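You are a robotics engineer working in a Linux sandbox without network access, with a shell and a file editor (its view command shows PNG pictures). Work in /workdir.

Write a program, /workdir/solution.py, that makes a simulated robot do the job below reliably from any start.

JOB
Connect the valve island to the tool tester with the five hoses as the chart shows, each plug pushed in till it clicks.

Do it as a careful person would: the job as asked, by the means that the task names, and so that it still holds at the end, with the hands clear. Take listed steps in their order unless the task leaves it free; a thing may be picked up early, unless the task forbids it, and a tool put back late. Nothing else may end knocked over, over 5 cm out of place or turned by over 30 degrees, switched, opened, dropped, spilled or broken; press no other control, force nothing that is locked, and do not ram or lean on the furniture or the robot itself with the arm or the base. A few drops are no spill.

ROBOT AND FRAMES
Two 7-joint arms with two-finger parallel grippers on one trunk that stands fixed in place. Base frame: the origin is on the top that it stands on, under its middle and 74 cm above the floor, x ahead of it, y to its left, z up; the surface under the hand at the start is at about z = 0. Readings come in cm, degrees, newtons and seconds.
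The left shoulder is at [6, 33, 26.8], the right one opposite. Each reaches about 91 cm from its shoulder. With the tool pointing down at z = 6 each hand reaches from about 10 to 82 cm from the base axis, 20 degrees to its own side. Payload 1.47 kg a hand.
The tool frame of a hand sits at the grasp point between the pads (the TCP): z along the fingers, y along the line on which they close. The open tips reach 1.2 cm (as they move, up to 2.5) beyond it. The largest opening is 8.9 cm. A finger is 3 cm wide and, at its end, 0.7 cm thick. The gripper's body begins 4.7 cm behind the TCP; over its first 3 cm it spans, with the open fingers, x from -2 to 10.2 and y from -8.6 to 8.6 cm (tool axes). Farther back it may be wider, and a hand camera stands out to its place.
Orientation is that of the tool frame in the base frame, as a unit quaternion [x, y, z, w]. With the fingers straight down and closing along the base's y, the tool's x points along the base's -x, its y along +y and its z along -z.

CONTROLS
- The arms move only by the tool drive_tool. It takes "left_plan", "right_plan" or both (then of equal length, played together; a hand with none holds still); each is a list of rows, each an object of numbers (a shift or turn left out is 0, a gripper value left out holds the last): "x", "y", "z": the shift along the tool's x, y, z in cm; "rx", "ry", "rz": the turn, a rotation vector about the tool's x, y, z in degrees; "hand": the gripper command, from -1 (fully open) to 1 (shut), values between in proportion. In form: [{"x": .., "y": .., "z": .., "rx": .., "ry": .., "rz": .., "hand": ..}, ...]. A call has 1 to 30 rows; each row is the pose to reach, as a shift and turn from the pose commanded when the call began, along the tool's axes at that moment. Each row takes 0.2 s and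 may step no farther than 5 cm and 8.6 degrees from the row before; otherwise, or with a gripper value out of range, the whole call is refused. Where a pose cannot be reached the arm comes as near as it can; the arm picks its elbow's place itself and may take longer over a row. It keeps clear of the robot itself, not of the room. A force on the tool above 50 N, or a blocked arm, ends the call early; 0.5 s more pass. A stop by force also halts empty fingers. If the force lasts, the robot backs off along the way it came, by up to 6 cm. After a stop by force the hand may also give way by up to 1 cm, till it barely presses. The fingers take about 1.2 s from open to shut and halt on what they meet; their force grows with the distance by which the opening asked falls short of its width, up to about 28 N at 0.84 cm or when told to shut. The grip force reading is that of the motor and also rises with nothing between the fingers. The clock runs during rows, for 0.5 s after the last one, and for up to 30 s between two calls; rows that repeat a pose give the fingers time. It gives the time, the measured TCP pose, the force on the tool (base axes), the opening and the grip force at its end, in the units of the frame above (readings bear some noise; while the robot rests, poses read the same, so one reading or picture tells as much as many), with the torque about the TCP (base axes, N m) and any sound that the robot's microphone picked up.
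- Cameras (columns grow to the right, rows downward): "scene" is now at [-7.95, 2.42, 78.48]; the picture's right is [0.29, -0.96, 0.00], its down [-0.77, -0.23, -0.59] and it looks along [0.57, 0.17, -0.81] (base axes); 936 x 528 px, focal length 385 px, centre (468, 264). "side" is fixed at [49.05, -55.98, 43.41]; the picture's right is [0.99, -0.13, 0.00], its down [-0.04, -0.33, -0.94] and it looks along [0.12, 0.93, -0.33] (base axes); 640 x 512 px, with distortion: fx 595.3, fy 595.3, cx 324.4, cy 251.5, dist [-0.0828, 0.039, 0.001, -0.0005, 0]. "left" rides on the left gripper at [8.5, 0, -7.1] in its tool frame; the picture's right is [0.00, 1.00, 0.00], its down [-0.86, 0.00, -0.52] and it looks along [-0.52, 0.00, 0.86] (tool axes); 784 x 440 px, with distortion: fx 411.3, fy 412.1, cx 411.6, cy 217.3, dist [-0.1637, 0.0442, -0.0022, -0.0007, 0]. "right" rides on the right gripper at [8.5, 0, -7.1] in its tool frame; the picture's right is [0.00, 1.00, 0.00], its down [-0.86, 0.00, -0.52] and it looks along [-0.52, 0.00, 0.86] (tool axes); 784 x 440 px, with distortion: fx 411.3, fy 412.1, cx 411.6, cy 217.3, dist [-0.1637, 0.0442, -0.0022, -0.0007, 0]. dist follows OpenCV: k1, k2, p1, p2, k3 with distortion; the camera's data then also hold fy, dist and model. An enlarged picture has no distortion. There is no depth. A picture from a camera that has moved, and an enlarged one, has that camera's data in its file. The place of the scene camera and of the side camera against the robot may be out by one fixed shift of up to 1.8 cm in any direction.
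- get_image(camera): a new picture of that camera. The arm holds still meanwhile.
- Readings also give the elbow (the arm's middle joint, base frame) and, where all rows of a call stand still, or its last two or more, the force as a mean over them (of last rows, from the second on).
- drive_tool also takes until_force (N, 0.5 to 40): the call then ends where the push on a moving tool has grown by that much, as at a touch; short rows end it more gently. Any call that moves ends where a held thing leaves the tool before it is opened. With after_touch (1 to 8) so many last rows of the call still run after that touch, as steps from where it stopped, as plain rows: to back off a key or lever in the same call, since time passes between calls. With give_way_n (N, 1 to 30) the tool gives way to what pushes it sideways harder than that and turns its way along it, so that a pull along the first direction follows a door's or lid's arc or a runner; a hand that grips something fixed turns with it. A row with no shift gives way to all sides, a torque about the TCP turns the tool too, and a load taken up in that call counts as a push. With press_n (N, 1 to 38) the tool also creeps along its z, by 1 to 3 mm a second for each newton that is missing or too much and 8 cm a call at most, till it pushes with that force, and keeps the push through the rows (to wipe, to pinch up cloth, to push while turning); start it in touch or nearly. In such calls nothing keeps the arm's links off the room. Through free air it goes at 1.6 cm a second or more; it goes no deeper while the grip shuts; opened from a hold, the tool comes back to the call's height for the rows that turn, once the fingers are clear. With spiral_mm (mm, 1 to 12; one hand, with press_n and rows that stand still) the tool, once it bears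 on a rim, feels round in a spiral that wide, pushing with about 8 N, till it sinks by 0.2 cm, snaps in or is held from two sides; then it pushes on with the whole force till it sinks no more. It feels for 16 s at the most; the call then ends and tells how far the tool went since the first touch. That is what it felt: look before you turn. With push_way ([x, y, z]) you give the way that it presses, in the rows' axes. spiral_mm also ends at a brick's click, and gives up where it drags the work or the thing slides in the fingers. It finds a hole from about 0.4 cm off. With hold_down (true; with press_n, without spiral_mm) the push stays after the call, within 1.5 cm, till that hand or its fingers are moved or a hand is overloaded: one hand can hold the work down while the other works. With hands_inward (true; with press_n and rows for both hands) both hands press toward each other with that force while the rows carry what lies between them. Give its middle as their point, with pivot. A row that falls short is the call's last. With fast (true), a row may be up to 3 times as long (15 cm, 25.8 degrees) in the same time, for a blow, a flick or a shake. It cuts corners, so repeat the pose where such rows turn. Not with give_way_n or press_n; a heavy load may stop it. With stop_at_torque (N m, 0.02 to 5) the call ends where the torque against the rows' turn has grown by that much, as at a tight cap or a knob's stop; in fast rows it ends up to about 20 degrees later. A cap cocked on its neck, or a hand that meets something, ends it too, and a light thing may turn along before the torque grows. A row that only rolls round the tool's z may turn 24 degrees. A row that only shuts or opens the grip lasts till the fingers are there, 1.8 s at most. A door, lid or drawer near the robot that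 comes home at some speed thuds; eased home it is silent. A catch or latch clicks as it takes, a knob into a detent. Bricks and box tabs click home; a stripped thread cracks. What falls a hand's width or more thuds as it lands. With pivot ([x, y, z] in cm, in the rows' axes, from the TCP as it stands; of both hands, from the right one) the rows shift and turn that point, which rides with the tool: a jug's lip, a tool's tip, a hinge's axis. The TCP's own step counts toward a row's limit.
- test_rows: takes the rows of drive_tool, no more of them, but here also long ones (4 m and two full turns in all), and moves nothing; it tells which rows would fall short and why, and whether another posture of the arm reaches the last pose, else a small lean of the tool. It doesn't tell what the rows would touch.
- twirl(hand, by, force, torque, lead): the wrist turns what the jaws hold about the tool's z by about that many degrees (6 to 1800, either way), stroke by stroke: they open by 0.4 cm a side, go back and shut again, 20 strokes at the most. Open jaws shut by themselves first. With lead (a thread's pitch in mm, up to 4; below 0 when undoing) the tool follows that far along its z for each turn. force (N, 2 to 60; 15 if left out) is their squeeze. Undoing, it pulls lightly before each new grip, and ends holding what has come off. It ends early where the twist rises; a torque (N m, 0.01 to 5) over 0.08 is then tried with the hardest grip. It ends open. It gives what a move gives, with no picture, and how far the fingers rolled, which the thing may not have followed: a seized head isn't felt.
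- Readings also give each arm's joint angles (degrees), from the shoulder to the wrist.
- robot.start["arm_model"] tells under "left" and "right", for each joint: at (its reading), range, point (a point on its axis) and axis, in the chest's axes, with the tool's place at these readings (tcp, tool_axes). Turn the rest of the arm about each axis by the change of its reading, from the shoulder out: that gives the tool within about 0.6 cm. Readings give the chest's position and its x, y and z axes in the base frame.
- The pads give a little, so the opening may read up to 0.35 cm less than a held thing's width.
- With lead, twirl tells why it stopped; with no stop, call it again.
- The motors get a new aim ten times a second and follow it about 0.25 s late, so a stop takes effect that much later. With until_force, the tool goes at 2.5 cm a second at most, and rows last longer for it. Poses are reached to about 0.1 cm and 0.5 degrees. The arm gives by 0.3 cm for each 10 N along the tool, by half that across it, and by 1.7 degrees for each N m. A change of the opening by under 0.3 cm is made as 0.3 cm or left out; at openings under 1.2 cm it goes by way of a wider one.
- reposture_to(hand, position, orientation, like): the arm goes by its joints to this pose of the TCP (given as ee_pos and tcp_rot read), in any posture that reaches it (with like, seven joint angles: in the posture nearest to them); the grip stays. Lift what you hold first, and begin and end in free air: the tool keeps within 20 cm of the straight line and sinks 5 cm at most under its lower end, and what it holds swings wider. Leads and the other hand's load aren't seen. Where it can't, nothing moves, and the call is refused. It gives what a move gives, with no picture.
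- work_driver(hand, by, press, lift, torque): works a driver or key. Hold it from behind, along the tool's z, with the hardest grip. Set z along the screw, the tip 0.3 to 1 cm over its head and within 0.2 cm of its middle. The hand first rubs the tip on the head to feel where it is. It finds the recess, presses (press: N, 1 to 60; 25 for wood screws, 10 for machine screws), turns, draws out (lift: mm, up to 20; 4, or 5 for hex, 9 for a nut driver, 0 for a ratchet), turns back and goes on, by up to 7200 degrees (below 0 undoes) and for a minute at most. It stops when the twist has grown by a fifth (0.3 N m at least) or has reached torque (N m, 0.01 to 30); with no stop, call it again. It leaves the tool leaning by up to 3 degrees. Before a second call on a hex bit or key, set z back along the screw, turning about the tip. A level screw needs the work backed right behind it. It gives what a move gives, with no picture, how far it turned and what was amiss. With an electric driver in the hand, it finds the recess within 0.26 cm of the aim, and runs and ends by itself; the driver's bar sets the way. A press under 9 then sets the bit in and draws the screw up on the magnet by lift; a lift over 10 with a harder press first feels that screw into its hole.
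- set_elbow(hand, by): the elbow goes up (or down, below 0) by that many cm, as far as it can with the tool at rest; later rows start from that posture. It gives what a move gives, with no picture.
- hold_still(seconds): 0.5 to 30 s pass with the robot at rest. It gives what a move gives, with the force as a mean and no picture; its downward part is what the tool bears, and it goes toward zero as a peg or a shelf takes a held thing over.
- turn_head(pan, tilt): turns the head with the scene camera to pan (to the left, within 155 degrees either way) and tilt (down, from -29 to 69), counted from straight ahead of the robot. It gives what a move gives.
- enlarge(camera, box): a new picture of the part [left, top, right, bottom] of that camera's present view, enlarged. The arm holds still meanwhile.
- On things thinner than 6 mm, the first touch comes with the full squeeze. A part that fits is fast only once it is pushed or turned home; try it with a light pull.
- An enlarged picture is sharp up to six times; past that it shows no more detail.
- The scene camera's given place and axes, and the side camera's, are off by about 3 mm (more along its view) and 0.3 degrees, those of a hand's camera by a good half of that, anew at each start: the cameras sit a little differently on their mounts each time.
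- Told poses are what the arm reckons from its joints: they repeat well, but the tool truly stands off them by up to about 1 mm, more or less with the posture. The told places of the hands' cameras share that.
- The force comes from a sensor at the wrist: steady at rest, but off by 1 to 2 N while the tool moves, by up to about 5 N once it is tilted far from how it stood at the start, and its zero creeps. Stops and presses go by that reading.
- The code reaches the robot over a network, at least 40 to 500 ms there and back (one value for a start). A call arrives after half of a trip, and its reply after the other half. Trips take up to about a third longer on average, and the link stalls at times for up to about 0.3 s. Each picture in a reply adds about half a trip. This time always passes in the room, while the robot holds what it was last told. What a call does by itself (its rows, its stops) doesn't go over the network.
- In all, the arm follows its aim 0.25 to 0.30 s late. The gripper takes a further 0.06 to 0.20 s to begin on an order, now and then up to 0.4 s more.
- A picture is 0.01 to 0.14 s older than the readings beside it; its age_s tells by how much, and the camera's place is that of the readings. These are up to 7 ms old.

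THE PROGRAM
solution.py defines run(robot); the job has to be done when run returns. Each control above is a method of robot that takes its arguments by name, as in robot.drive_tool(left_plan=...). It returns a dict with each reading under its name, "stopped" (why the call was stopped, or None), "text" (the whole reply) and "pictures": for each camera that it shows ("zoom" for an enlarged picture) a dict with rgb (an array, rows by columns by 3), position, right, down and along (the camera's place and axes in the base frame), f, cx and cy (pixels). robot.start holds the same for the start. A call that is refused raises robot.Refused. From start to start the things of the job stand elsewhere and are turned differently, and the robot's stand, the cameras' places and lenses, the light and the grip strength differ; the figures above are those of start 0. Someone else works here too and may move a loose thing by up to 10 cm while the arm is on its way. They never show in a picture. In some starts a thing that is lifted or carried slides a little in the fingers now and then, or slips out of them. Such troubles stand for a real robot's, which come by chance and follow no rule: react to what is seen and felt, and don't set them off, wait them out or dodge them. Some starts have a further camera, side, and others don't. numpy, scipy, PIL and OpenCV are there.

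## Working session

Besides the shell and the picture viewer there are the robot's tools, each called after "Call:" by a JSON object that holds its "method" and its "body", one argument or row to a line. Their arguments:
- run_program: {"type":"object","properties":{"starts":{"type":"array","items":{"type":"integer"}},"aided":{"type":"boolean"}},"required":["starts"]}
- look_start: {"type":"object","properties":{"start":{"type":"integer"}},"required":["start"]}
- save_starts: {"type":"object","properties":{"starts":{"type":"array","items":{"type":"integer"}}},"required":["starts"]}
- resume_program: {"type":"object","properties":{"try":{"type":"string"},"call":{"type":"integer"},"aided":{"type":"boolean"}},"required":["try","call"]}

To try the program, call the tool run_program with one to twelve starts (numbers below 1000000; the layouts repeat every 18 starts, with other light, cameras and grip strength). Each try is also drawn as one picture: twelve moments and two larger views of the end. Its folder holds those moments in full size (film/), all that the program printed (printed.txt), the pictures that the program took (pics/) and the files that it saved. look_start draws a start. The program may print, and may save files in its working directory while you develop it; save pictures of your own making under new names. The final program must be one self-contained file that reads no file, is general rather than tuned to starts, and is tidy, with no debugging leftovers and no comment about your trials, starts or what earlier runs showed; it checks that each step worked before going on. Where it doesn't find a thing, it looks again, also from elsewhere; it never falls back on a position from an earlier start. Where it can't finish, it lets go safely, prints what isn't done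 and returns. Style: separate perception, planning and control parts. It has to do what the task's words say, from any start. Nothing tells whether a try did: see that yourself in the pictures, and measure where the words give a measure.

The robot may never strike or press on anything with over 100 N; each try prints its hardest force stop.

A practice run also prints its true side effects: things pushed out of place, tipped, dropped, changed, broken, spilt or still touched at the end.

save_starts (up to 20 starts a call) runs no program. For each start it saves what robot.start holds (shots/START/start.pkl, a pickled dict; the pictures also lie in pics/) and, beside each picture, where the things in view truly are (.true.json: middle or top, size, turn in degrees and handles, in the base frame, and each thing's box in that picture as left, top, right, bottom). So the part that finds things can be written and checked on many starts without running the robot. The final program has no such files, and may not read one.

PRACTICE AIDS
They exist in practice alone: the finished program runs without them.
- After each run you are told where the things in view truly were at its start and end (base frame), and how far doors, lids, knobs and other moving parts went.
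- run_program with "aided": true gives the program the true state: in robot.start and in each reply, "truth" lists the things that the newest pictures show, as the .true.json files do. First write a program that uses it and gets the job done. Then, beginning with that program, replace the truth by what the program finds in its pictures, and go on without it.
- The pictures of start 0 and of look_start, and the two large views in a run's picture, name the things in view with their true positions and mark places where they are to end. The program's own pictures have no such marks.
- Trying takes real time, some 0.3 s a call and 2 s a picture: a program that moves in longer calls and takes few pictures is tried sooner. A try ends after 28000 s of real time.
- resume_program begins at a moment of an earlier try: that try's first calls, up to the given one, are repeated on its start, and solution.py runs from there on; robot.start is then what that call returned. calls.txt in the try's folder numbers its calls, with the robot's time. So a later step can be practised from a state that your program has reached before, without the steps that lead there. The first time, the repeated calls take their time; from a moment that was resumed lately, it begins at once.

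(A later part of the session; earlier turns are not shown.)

Call:
{"method": "run_program", "body": {
  "starts": [207388,563239,174834,166982,702796,616091,866571,368203,673094,776457,340318,847717]
}}

```text
start 207388: the program ran to its end; ended at 791 s after 560 calls; force stops 0; side effects: none; picture: runs/070_start207388/film.png
truly, at the start (base frame, cm): blue hose middle [53.3, 23.1, 0.4]; blue hose plug middle [37.4, 6.9, 0.7], turned 139.0 degrees; blue hose plug middle [69.5, 39.0, 0.7], turned 140.0 degrees; green hose middle [50.8, 34.6, 0.4]; green hose plug middle [33.5, 19.7, 0.7], turned -49.0 degrees; green hose plug middle [68.1, 49.4, 0.7], turned 131.0 degrees; red hose middle [67.8, 22.2, 0.4]; red hose plug middle [51.5, 6.2, 0.7], turned 134.0 degrees; red hose plug middle [84.2, 38.1, 0.7], turned 134.0 degrees; yellow hose middle [53.2, 22.9, 0.6]; yellow hose plug middle [42.0, 3.0, 0.7], turned 148.0 degrees; yellow hose plug middle [64.4, 42.9, 0.7], turned 149.0 degrees; black hose middle [62.0, 26.0, 0.4]; black hose plug middle [45.0, 10.8, 0.8], turned 155.0 degrees; black hose plug middle [76.4, 43.5, 0.7], turned 145.0 degrees; air line chart middle [33.4, 50.7, 16.8], turned 41.0 degrees
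truly, at the end (base frame, cm): blue hose middle [53.3, 27.6, 3.3]; blue hose plug middle [36.2, 25.1, 4.2], turned -64.0 degrees; blue hose plug middle [55.0, 43.9, 4.2], turned -96.0 degrees; green hose middle [53.0, 25.7, 3.5]; green hose plug middle [38.7, 27.6, 4.2], turned 47.0 degrees; green hose plug middle [52.4, 41.3, 4.2], turned 60.0 degrees; red hose middle [58.3, 32.7, 2.8]; red hose plug middle [41.3, 30.2, 4.2], turned 38.0 degrees; red hose plug middle [60.1, 49.0, 4.2], turned -134.0 degrees; yellow hose middle [60.2, 34.3, 3.3]; yellow hose plug middle [43.9, 32.6, 4.1], turned -143.0 degrees; yellow hose plug middle [62.6, 51.5, 4.2], turned 45.0 degrees; black hose middle [60.9, 33.5, 2.0]; black hose plug middle [46.4, 35.2, 4.2], turned -134.0 degrees; black hose plug middle [57.5, 46.4, 4.2], turned -121.0 degrees; air line chart middle [33.4, 50.7, 16.8], turned 41.0 degrees
All five hoses are connected as the chart shows.

start 563239: the program ran to its end; ended at 688 s after 568 calls; force stops 0; side effects: none; picture: runs/070_start563239/film.png
truly, at the start (base frame, cm): blue hose middle [57.1, 19.2, 0.7]; blue hose plug middle [37.1, 8.2, 0.7], turned -60.0 degrees; blue hose plug middle [78.1, 28.4, 0.7], turned -47.0 degrees; green hose middle [43.7, 27.7, 0.6]; green hose plug middle [29.0, 10.2, 0.7], turned 136.0 degrees; green hose plug middle [57.2, 46.2, 0.8], turned 130.0 degrees; red hose middle [66.7, 23.4, 0.4]; red hose plug middle [51.3, 6.6, 0.7], turned 137.0 degrees; red hose plug middle [82.3, 40.1, 0.7], turned 135.0 degrees; yellow hose middle [52.5, 38.0, 0.4]; yellow hose plug middle [35.3, 22.9, 0.7], turned -49.0 degrees; yellow hose plug middle [68.9, 53.8, 0.7], turned -42.0 degrees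; black hose middle [62.2, 28.0, 0.4]; black hose plug middle [50.5, 8.7, 0.7], turned 158.0 degrees; black hose plug middle [77.0, 45.3, 0.7], turned 138.0 degrees; air line chart middle [33.6, 53.9, 16.8], turned 56.0 degrees
truly, at the end (base frame, cm): blue hose middle [53.3, 27.6, 3.1]; blue hose plug middle [36.2, 25.1, 4.2], turned -131.0 degrees; blue hose plug middle [55.0, 43.9, 4.2], turned 36.0 degrees; green hose middle [53.1, 25.7, 3.4]; green hose plug middle [38.7, 27.6, 4.2], turned 48.0 degrees; green hose plug middle [52.5, 41.3, 4.1], turned 55.0 degrees; red hose middle [58.3, 32.9, 2.2]; red hose plug middle [41.3, 30.2, 4.2], turned -131.0 degrees; red hose plug middle [60.1, 49.0, 4.2], turned -132.0 degrees; yellow hose middle [60.2, 34.4, 3.1]; yellow hose plug middle [43.8, 32.7, 4.1], turned -146.0 degrees; yellow hose plug middle [62.6, 51.5, 4.1], turned 48.0 degrees; black hose middle [59.3, 31.8, 2.3]; black hose plug middle [46.4, 35.2, 4.1], turned 63.0 degrees; black hose plug middle [57.6, 46.4, 4.1], turned 60.0 degrees; air line chart middle [33.6, 53.9, 16.8], turned 56.0 degrees
All five hoses are connected as the chart shows.

start 174834: the program ran to its end; ended at 758 s after 551 calls; force stops 0; side effects: none; picture: runs/070_start174834/film.png
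truly, at the start (base frame, cm): blue hose middle [48.4, 36.0, 0.4]; blue hose plug middle [32.3, 19.8, 0.7], turned 134.0 degrees; blue hose plug middle [65.0, 51.7, 0.7], turned 130.0 degrees; green hose middle [46.1, 23.0, 0.4]; green hose plug middle [33.9, 3.7, 0.7], turned 148.0 degrees; green hose plug middle [60.5, 40.8, 0.7], turned 135.0 degrees; red hose middle [64.4, 19.7, 0.4]; red hose plug middle [47.7, 4.1, 0.7], turned 133.0 degrees; red hose plug middle [81.3, 35.1, 0.7], turned 133.0 degrees; yellow hose middle [55.3, 23.1, 0.5]; yellow hose plug middle [42.5, 4.1, 0.7], turned 143.0 degrees; yellow hose plug middle [66.7, 42.8, 0.7], turned 151.0 degrees; black hose middle [60.4, 28.0, 0.4]; black hose plug middle [41.9, 14.6, 0.7], turned -55.0 degrees; black hose plug middle [77.8, 42.6, 0.7], turned -47.0 degrees; air line chart middle [30.6, 54.4, 16.8], turned 62.0 degrees
truly, at the end (base frame, cm): blue hose middle [52.6, 26.7, 3.5]; blue hose plug middle [36.2, 25.0, 4.1], turned 52.0 degrees; blue hose plug middle [55.0, 43.8, 4.2], turned 63.0 degrees; green hose middle [52.9, 25.7, 2.8]; green hose plug middle [38.7, 27.6, 4.1], turned 52.0 degrees; green hose plug middle [52.4, 41.3, 4.1], turned 65.0 degrees; red hose middle [58.2, 32.9, 2.1]; red hose plug middle [41.3, 30.2, 4.2], turned -129.0 degrees; red hose plug middle [60.1, 49.0, 4.2], turned -130.0 degrees; yellow hose middle [60.1, 34.4, 3.0]; yellow hose plug middle [43.9, 32.7, 4.1], turned 76.0 degrees; yellow hose plug middle [62.6, 51.5, 4.2], turned 49.0 degrees; black hose middle [60.8, 33.4, 2.2]; black hose plug middle [46.4, 35.2, 4.2], turned -134.0 degrees; black hose plug middle [57.5, 46.4, 4.2], turned -129.0 degrees; air line chart middle [30.6, 54.4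, 16.8], turned 62.0 degrees
All five hoses are connected as the chart shows.

start 166982: the program ran to its end; ended at 746 s after 631 calls; force stops 0; side effects: none; picture: runs/070_start166982/film.png
truly, at the start (base frame, cm): blue hose middle [56.0, 27.0, 0.4]; blue hose plug middle [39.7, 11.1, 0.7], turned 134.0 degrees; blue hose plug middle [72.5, 42.9, 0.7], turned 134.0 degrees; green hose middle [49.0, 27.8, 0.4]; green hose plug middle [34.0, 10.5, 0.7], turned -41.0 degrees; green hose plug middle [64.0, 45.0, 0.7], turned 139.0 degrees; red hose middle [64.6, 21.1, 0.4]; red hose plug middle [49.0, 4.3, 0.7], turned 137.0 degrees; red hose plug middle [80.2, 37.7, 0.7], turned 137.0 degrees; yellow hose middle [44.1, 31.0, 0.4]; yellow hose plug middle [29.0, 13.9, 0.7], turned -42.0 degrees; yellow hose plug middle [59.4, 48.0, 0.7], turned -42.0 degrees; black hose middle [56.1, 18.3, 0.4]; black hose plug middle [41.1, 1.1, 0.7], turned -41.0 degrees; black hose plug middle [71.4, 35.3, 0.7], turned 139.0 degrees; air line chart middle [31.3, 53.8, 16.8], turned 50.0 degrees
truly, at the end (base frame, cm): blue hose middle [53.3, 27.7, 2.7]; blue hose plug middle [36.2, 25.1, 4.2], turned -130.0 degrees; blue hose plug middle [55.0, 43.9, 4.2], turned 18.0 degrees; green hose middle [53.0, 25.8, 3.0]; green hose plug middle [38.7, 27.6, 4.1], turned 57.0 degrees; green hose plug middle [52.4, 41.3, 4.2], turned 51.0 degrees; red hose middle [58.2, 32.8, 2.3]; red hose plug middle [41.3, 30.2, 4.2], turned -132.0 degrees; red hose plug middle [60.1, 48.9, 4.2], turned -130.0 degrees; yellow hose middle [60.2, 34.3, 3.4]; yellow hose plug middle [43.9, 32.7, 4.1], turned -149.0 degrees; yellow hose plug middle [62.6,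 51.5, 4.2], turned 48.0 degrees; black hose middle [59.4, 31.9, 2.3]; black hose plug middle [46.4, 35.2, 4.1], turned 63.0 degrees; black hose plug middle [57.6, 46.4, 4.1], turned 61.0 degrees; air line chart middle [31.3, 53.8, 16.8], turned 50.0 degrees
All five hoses are connected as the chart shows.

start 702796: the program ran to its end; ended at 690 s after 491 calls; force stops 0; side effects: none; picture: runs/070_start702796/film.png
truly, at the start (base frame, cm): blue hose middle [56.3, 27.0, 0.4]; blue hose plug middle [40.7, 10.3, 0.7], turned 137.0 degrees; blue hose plug middle [71.9, 43.6, 0.7], turned 137.0 degrees; green hose middle [42.9, 27.4, 0.4]; green hose plug middle [28.4, 9.7, 0.7], turned -40.0 degrees; green hose plug middle [57.6, 44.9, 0.7], turned 140.0 degrees; red hose middle [59.6, 17.9, 0.4]; red hose plug middle [42.9, 2.3, 0.7], turned 133.0 degrees; red hose plug middle [76.4, 33.4, 0.7], turned 133.0 degrees; yellow hose middle [56.0, 34.3, 0.4]; yellow hose plug middle [39.5, 18.6, 0.7], turned -47.0 degrees; yellow hose plug middle [72.7, 49.9, 0.7], turned -47.0 degrees; black hose middle [55.7, 19.3, 0.4]; black hose plug middle [39.0, 3.8, 0.7], turned -47.0 degrees; black hose plug middle [72.7, 34.6, 0.7], turned 132.0 degrees; air line chart middle [30.2, 50.3, 16.8], turned 54.0 degrees
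truly, at the end (base frame, cm): blue hose middle [53.2, 27.6, 2.8]; blue hose plug middle [36.2, 25.1, 4.2], turned -136.0 degrees; blue hose plug middle [55.0, 43.9, 4.2], turned -102.0 degrees; green hose middle [53.1, 25.8, 3.3]; green hose plug middle [38.7, 27.6, 4.1], turned 54.0 degrees; green hose plug middle [52.5, 41.3, 4.1], turned 60.0 degrees; red hose middle [58.2, 32.8, 2.3]; red hose plug middle [41.3, 30.2, 4.2], turned -125.0 degrees; red hose plug middle [60.1, 49.0, 4.2], turned -128.0 degrees; yellow hose middle [60.2, 34.4, 3.2]; yellow hose plug middle [43.8, 32.7, 4.1], turned -149.0 degrees; yellow hose plug middle [62.6, 51.5, 4.1], turned 49.0 degrees; black hose middle [59.3, 31.9, 2.3]; black hose plug middle [46.4, 35.2, 4.1], turned 54.0 degrees; black hose plug middle [57.6, 46.4, 4.1], turned 63.0 degrees; air line chart middle [30.2, 50.3, 16.8], turned 54.0 degrees
All five hoses are connected as the chart shows.

start 616091: the program ran to its end; ended at 709 s after 490 calls; force stops 0; side effects: none; picture: runs/070_start616091/film.png
truly, at the start (base frame, cm): blue hose middle [48.3, 28.4, 0.6]; blue hose plug middle [37.9, 8.0, 0.7], turned 151.0 degrees; blue hose plug middle [59.3, 48.5, 0.7], turned 147.0 degrees; green hose middle [52.4, 35.4, 0.4]; green hose plug middle [37.4, 18.4, 0.7], turned 142.0 degrees; green hose plug middle [68.5, 51.5, 0.7], turned 136.0 degrees; red hose middle [62.2, 20.6, 0.4]; red hose plug middle [47.1, 3.4, 0.7], turned 138.0 degrees; red hose plug middle [77.4, 37.6, 0.7], turned 138.0 degrees; yellow hose middle [54.9, 32.7, 0.5]; yellow hose plug middle [38.5, 16.8, 0.8], turned 155.0 degrees; yellow hose plug middle [70.8, 49.1, 0.7], turned 138.0 degrees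; black hose middle [60.0, 26.1, 0.4]; black hose plug middle [44.6, 9.2, 0.7], turned -43.0 degrees; black hose plug middle [75.5, 42.8, 0.7], turned 137.0 degrees; air line chart middle [31.2, 54.9, 16.8], turned 63.0 degrees
truly, at the end (base frame, cm): blue hose middle [52.5, 26.7, 3.2]; blue hose plug middle [36.2, 25.1, 4.1], turned 55.0 degrees; blue hose plug middle [55.0, 43.9, 4.2], turned 51.0 degrees; green hose middle [53.0, 25.7, 3.3]; green hose plug middle [38.7, 27.6, 4.1], turned 52.0 degrees; green hose plug middle [52.4, 41.3, 4.2], turned 64.0 degrees; red hose middle [58.2, 32.9, 2.2]; red hose plug middle [41.3, 30.1, 4.2], turned -130.0 degrees; red hose plug middle [60.1, 49.0, 4.2], turned -127.0 degrees; yellow hose middle [60.0, 34.5, 2.7]; yellow hose plug middle [43.8, 32.7, 4.1], turned 56.0 degrees; yellow hose plug middle [62.6, 51.5, 4.2], turned 52.0 degrees; black hose middle [59.3, 31.8, 2.6]; black hose plug middle [46.4, 35.2, 4.1], turned 55.0 degrees; black hose plug middle [57.5, 46.4, 4.1], turned 59.0 degrees; air line chart middle [31.2, 54.9, 16.8], turned 63.0 degrees
All five hoses are connected as the chart shows.

start 866571: the program ran to its end; ended at 711 s after 557 calls; force stops 0; side effects: none; picture: runs/070_start866571/film.png
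truly, at the start (base frame, cm): blue hose middle [58.4, 29.3, 0.4]; blue hose plug middle [42.3, 13.0, 0.7], turned 136.0 degrees; blue hose plug middle [74.6, 45.4, 0.7], turned 135.0 degrees; green hose middle [50.2, 34.3, 0.4]; green hose plug middle [32.7, 19.9, 0.7], turned -60.0 degrees; green hose plug middle [63.6, 52.4, 0.7], turned -28.0 degrees; red hose middle [55.3, 19.3, 0.5]; red hose plug middle [36.8, 5.9, 0.7], turned 129.0 degrees; red hose plug middle [74.4, 31.7, 0.7], turned 122.0 degrees; yellow hose middle [47.8, 28.2, 0.4]; yellow hose plug middle [29.9, 14.0, 0.7], turned -51.0 degrees; yellow hose plug middle [65.8, 42.4, 0.7], turned -55.0 degrees; black hose middle [56.5, 18.0, 0.4]; black hose plug middle [42.6, -0.2, 0.7], turned -42.0 degrees; black hose plug middle [69.6, 36.8, 0.7], turned 145.0 degrees; air line chart middle [37.3, 54.9, 16.8], turned 45.0 degrees
truly, at the end (base frame, cm): blue hose middle [53.3, 27.6, 2.9]; blue hose plug middle [36.2, 25.1, 4.2], turned -130.0 degrees; blue hose plug middle [55.0, 43.9, 4.2], turned 4.0 degrees; green hose middle [54.3, 27.1, 3.3]; green hose plug middle [38.7, 27.6, 4.2], turned 52.0 degrees; green hose plug middle [52.4, 41.3, 4.2], turned -93.0 degrees; red hose middle [57.6, 31.9, 2.9]; red hose plug middle [41.3, 30.1, 4.1], turned 83.0 degrees; red hose plug middle [60.1, 48.9, 4.2], turned 51.0 degrees; yellow hose middle [60.2, 34.4, 3.2]; yellow hose plug middle [43.8, 32.7, 4.1], turned -151.0 degrees; yellow hose plug middle [62.6, 51.5, 4.2], turned 48.0 degrees; black hose middle [59.3, 31.8, 2.2]; black hose plug middle [46.4, 35.2, 4.1], turned 63.0 degrees; black hose plug middle [57.6, 46.4, 4.1], turned 59.0 degrees; air line chart middle [37.3, 54.9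, 16.8], turned 45.0 degrees
All five hoses are connected as the chart shows.

start 368203: the program ran to its end; ended at 847 s after 538 calls; force stops 0; side effects: none; picture: runs/070_start368203/film.png
truly, at the start (base frame, cm): blue hose middle [47.5, 30.2, 0.5]; blue hose plug middle [38.8, 9.3, 0.7], turned -15.0 degrees; blue hose plug middle [60.3, 49.0, 0.7], turned -41.0 degrees; green hose middle [46.3, 26.6, 0.4]; green hose plug middle [30.0, 10.9, 0.7], turned 137.0 degrees; green hose plug middle [64.0, 40.9, 0.7], turned 130.0 degrees; red hose middle [63.6, 23.8, 0.4]; red hose plug middle [47.4, 7.8, 0.7], turned 134.0 degrees; red hose plug middle [80.0, 39.8, 0.7], turned 134.0 degrees; yellow hose middle [54.3, 26.7, 0.5]; yellow hose plug middle [34.9, 14.9, 1.2], turned 116.0 degrees; yellow hose plug middle [69.8, 42.9, 0.7], turned 146.0 degrees; black hose middle [61.2, 26.4, 0.4]; black hose plug middle [45.2, 10.2, 0.7], turned -46.0 degrees; black hose plug middle [77.5, 42.5, 0.7], turned 135.0 degrees; air line chart middle [33.6, 55.1, 16.8], turned 56.0 degrees
truly, at the end (base frame, cm): blue hose middle [52.4, 26.8, 3.1]; blue hose plug middle [36.2, 25.1, 4.2], turned 47.0 degrees; blue hose plug middle [55.0, 43.9, 4.2], turned -139.0 degrees; green hose middle [53.1, 25.8, 3.5]; green hose plug middle [38.7, 27.6, 4.2], turned 46.0 degrees; green hose plug middle [52.4, 41.3, 4.2], turned 54.0 degrees; red hose middle [58.3, 32.8, 2.3]; red hose plug middle [41.3, 30.2, 4.2], turned -122.0 degrees; red hose plug middle [60.1, 49.0, 4.2], turned -131.0 degrees; yellow hose middle [60.2, 34.4, 3.3]; yellow hose plug middle [43.9, 32.7, 4.1], turned -148.0 degrees; yellow hose plug middle [62.6,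 51.5, 4.2], turned 47.0 degrees; black hose middle [59.4, 31.9, 2.4]; black hose plug middle [46.4, 35.2, 4.1], turned 59.0 degrees; black hose plug middle [57.5, 46.4, 4.1], turned 57.0 degrees; air line chart middle [33.6, 55.1, 16.8], turned 56.0 degrees
All five hoses are connected as the chart shows.

start 673094: the program ran to its end; ended at 821 s after 513 calls; force stops 0; side effects: none; picture: runs/070_start673094/film.png
truly, at the start (base frame, cm): blue hose middle [40.0, 24.6, 0.4]; blue hose plug middle [24.0, 8.3, 0.7], turned 135.0 degrees; blue hose plug middle [56.1, 40.8, 0.7], turned 135.0 degrees; green hose middle [42.2, 20.0, 0.4]; green hose plug middle [26.8, 3.1, 0.7], turned -43.0 degrees; green hose plug middle [57.7, 36.7, 0.7], turned 137.0 degrees; red hose middle [63.8, 17.6, 0.4]; red hose plug middle [47.7, 1.5, 0.7], turned 135.0 degrees; red hose plug middle [80.1, 33.7, 0.7], turned 135.0 degrees; yellow hose middle [51.6, 16.2, 0.6]; yellow hose plug middle [35.2, 0.4, 0.7], turned 132.0 degrees; yellow hose plug middle [66.1, 33.5, 0.7], turned 134.0 degrees; black hose middle [57.5, 20.5, 0.5]; black hose plug middle [43.2, 2.7, 0.7], turned -40.0 degrees; black hose plug middle [73.6, 36.7, 0.7], turned -49.0 degrees; air line chart middle [31.6, 49.0, 16.8], turned 45.0 degrees
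truly, at the end (base frame, cm): blue hose middle [49.8, 24.1, 3.1]; blue hose plug middle [32.6, 21.5, 4.2], turned -134.0 degrees; blue hose plug middle [51.5, 40.3, 4.2], turned 32.0 degrees; green hose middle [49.4, 22.1, 3.3]; green hose plug middle [35.2, 24.0, 4.1], turned 55.0 degrees; green hose plug middle [48.9, 37.8, 4.2], turned 50.0 degrees; red hose middle [54.0, 28.3, 2.8]; red hose plug middle [37.8, 26.6, 4.1], turned 63.0 degrees; red hose plug middle [56.5, 45.4, 4.1], turned 56.0 degrees; yellow hose middle [57.4, 31.9, 2.9]; yellow hose plug middle [40.3, 29.2, 4.2], turned -131.0 degrees; yellow hose plug middle [59.1, 48.0, 4.2], turned -131.0 degrees; black hose middle [57.3, 29.9, 2.0]; black hose plug middle [42.8, 31.7, 4.2], turned -134.0 degrees; black hose plug middle [54.0, 42.9, 4.2], turned 34.0 degrees; air line chart middle [31.6, 49.0, 16.8], turned 45.0 degrees
All five hoses are connected as the chart shows.

start 776457: the program ran to its end; ended at 782 s after 513 calls; force stops 0; side effects: none; picture: runs/070_start776457/film.png
truly, at the start (base frame, cm): blue hose middle [55.1, 19.1, 0.4]; blue hose plug middle [41.5, 0.8, 0.7], turned -40.0 degrees; blue hose plug middle [65.5, 39.0, 0.7], turned -19.0 degrees; green hose middle [51.0, 36.8, 0.4]; green hose plug middle [37.0, 19.1, 0.7], turned 148.0 degrees; green hose plug middle [66.9, 53.0, 0.7], turned 136.0 degrees; red hose middle [57.7, 11.5, 0.4]; red hose plug middle [41.5, -4.7, 0.7], turned 135.0 degrees; red hose plug middle [73.9, 27.5, 0.7], turned 135.0 degrees; yellow hose middle [44.7, 25.6, 0.5]; yellow hose plug middle [33.2, 5.8, 0.7], turned -33.0 degrees; yellow hose plug middle [56.8, 45.0, 0.8], turned -14.0 degrees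; black hose middle [59.6, 27.5, 0.5]; black hose plug middle [41.8, 13.2, 0.7], turned 133.0 degrees; black hose plug middle [78.2, 40.6, 0.7], turned 125.0 degrees; air line chart middle [30.8, 53.6, 16.8], turned 58.0 degrees
truly, at the end (base frame, cm): blue hose middle [52.4, 26.9, 2.6]; blue hose plug middle [36.2, 25.1, 4.2], turned 52.0 degrees; blue hose plug middle [55.0, 43.9, 4.2], turned 48.0 degrees; green hose middle [53.1, 25.8, 3.1]; green hose plug middle [38.7, 27.6, 4.1], turned 52.0 degrees; green hose plug middle [52.4, 41.3, 4.2], turned 69.0 degrees; red hose middle [58.2, 32.9, 2.2]; red hose plug middle [41.3, 30.2, 4.2], turned -123.0 degrees; red hose plug middle [60.1, 49.0, 4.2], turned -131.0 degrees; yellow hose middle [60.2, 34.4, 3.2]; yellow hose plug middle [43.9, 32.7, 4.1], turned -156.0 degrees; yellow hose plug middle [62.6, 51.5, 4.1], turned 50.0 degrees; black hose middle [59.3, 31.8, 2.3]; black hose plug middle [46.4, 35.2, 4.1], turned 55.0 degrees; black hose plug middle [57.5, 46.4, 4.1], turned 58.0 degrees; air line chart middle [30.8, 53.6, 16.8], turned 58.0 degrees
All five hoses are connected as the chart shows.

start 340318: the program ran to its end; ended at 698 s after 536 calls; force stops 0; side effects: none; picture: runs/070_start340318/film.png
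truly, at the start (base frame, cm): blue hose middle [53.3, 23.1, 0.4]; blue hose plug middle [37.4, 6.9, 0.7], turned 139.0 degrees; blue hose plug middle [69.5, 39.0, 0.7], turned 140.0 degrees; green hose middle [50.8, 34.6, 0.4]; green hose plug middle [33.5, 19.7, 0.7], turned -49.0 degrees; green hose plug middle [68.1, 49.4, 0.7], turned 131.0 degrees; red hose middle [67.8, 22.2, 0.4]; red hose plug middle [51.5, 6.3, 0.7], turned 134.0 degrees; red hose plug middle [84.2, 38.1, 0.7], turned 134.0 degrees; yellow hose middle [53.2, 22.9, 0.6]; yellow hose plug middle [42.0, 3.0, 0.7], turned 148.0 degrees; yellow hose plug middle [64.4, 42.9, 0.7], turned 149.0 degrees; black hose middle [62.0, 26.1, 0.4]; black hose plug middle [45.0, 10.8, 0.8], turned 155.0 degrees; black hose plug middle [76.4, 43.5, 0.7], turned 145.0 degrees; air line chart middle [33.4, 50.7, 16.8], turned 41.0 degrees
truly, at the end (base frame, cm): blue hose middle [53.3, 27.6, 3.1]; blue hose plug middle [36.2, 25.1, 4.2], turned -130.0 degrees; blue hose plug middle [55.0, 43.9, 4.2], turned -12.0 degrees; green hose middle [53.1, 25.8, 3.3]; green hose plug middle [38.7, 27.6, 4.1], turned 54.0 degrees; green hose plug middle [52.4, 41.3, 4.2], turned 58.0 degrees; red hose middle [58.2, 32.9, 2.1]; red hose plug middle [41.3, 30.2, 4.2], turned -126.0 degrees; red hose plug middle [60.1, 49.0, 4.2], turned -131.0 degrees; yellow hose middle [60.2, 34.4, 3.0]; yellow hose plug middle [43.8, 32.7, 4.1], turned -147.0 degrees; yellow hose plug middle [62.6, 51.5, 4.1], turned 48.0 degrees; black hose middle [59.3, 31.8, 2.2]; black hose plug middle [46.4, 35.2, 4.1], turned -150.0 degrees; black hose plug middle [57.5, 46.4, 4.2], turned 47.0 degrees; air line chart middle [33.4,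 50.7, 16.8], turned 41.0 degrees
All five hoses are connected as the chart shows.

start 847717: the program ran to its end; ended at 637 s after 527 calls; force stops 0; side effects: none; picture: runs/070_start847717/film.png
truly, at the start (base frame, cm): blue hose middle [57.1, 26.9, 0.4]; blue hose plug middle [41.2, 10.4, 0.7], turned -47.0 degrees; blue hose plug middle [72.9, 43.4, 0.7], turned 135.0 degrees; green hose middle [52.8, 33.1, 0.4]; green hose plug middle [36.8, 17.1, 0.7], turned 140.0 degrees; green hose plug middle [69.6, 48.4, 0.7], turned -43.0 degrees; red hose middle [64.8, 22.2, 0.4]; red hose plug middle [49.2, 5.5, 0.7], turned 137.0 degrees; red hose plug middle [80.5, 38.8, 0.7], turned 137.0 degrees; yellow hose middle [56.1, 36.0, 0.7]; yellow hose plug middle [45.2, 15.9, 0.8], turned -35.0 degrees; yellow hose plug middle [68.4, 55.3, 0.7], turned -35.0 degrees; black hose middle [59.9, 24.6, 0.4]; black hose plug middle [44.4, 7.9, 0.7], turned -43.0 degrees; black hose plug middle [75.6, 41.3, 0.7], turned 137.0 degrees; air line chart middle [30.2, 54.0, 16.8], turned 65.0 degrees
truly, at the end (base frame, cm): blue hose middle [56.7, 31.1, 2.8]; blue hose plug middle [39.7, 28.6, 4.2], turned -130.0 degrees; blue hose plug middle [58.5, 47.4, 4.2], turned -131.0 degrees; green hose middle [57.9, 30.7, 3.2]; green hose plug middle [42.2, 31.1, 4.2], turned -132.0 degrees; green hose plug middle [56.0, 44.9, 4.2], turned 34.0 degrees; red hose middle [61.7, 36.3, 2.1]; red hose plug middle [44.8, 33.7, 4.2], turned 34.0 degrees; red hose plug middle [63.6, 52.5, 4.2], turned -132.0 degrees; yellow hose middle [63.7, 37.9, 3.2]; yellow hose plug middle [47.4, 36.2, 4.1], turned -158.0 degrees; yellow hose plug middle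 [66.2, 55.0, 4.1], turned 50.0 degrees; black hose middle [62.9, 35.4, 2.3]; black hose plug middle [49.9, 38.7, 4.1], turned -154.0 degrees; black hose plug middle [61.1, 50.0, 4.2], turned 49.0 degrees; air line chart middle [30.2, 54.0, 16.8], turned 65.0 degrees
All five hoses are connected as the chart shows.
```

View /workdir/runs/070_start847717/film.png

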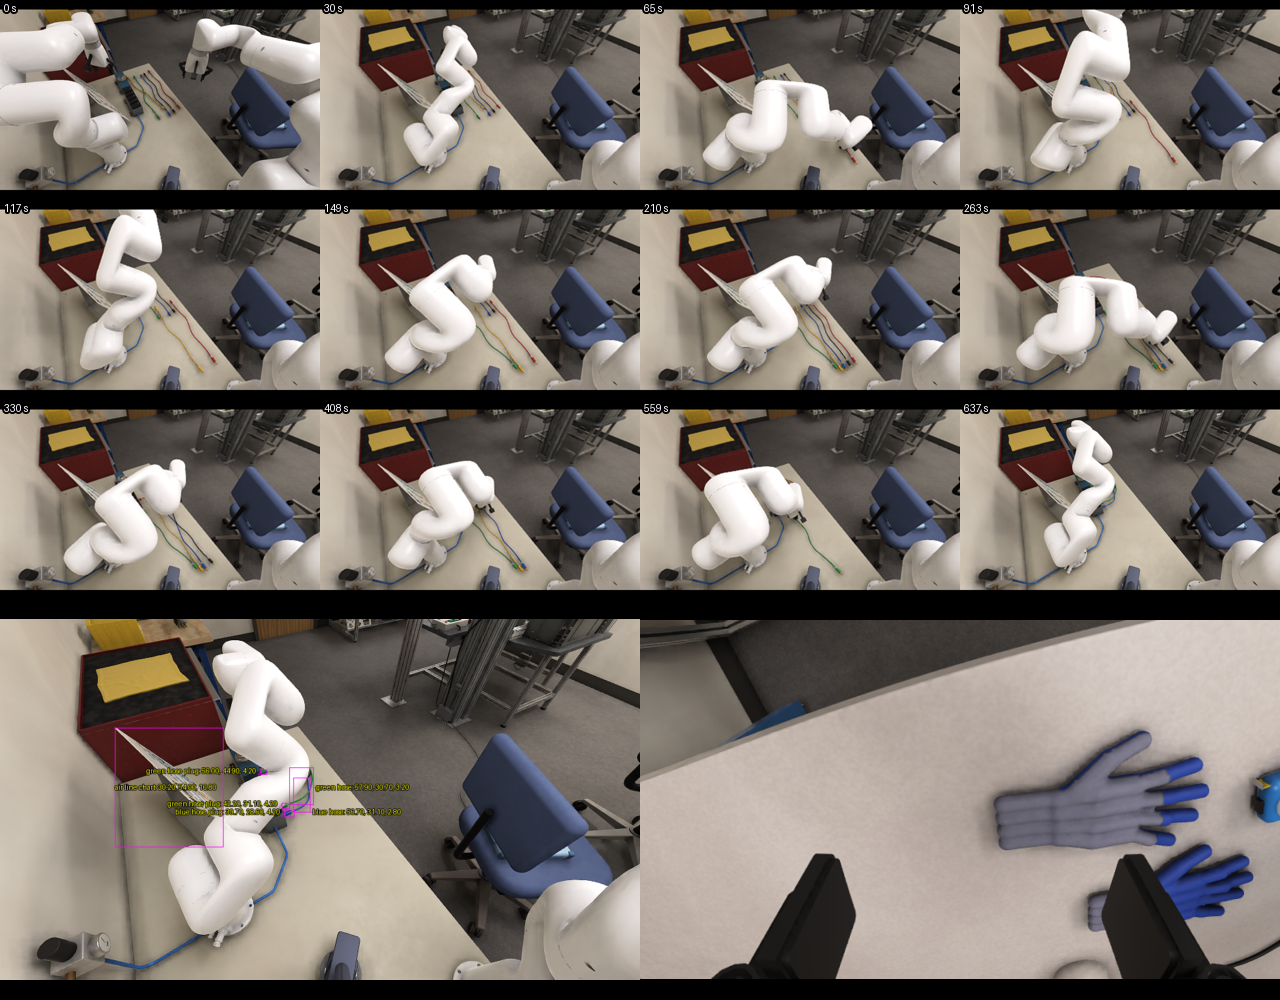

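```bash
cd /workdir && md5sum solution.py solution_070_clean.py && cat runs/070_*/printed.txt | sort | uniq -c; for s in 563239 174834 166982 702796 616091 866571 368203 673094 776457 340318 847717; do ls -d runs/*_start$s | wc -l; done | sort | uniq -c
```

```text
8deed10559676eecc82d724b39019b33  solution.py
8deed10559676eecc82d724b39019b33  solution_070_clean.py
     12 All five hoses are connected as the chart shows.
     11 1
```

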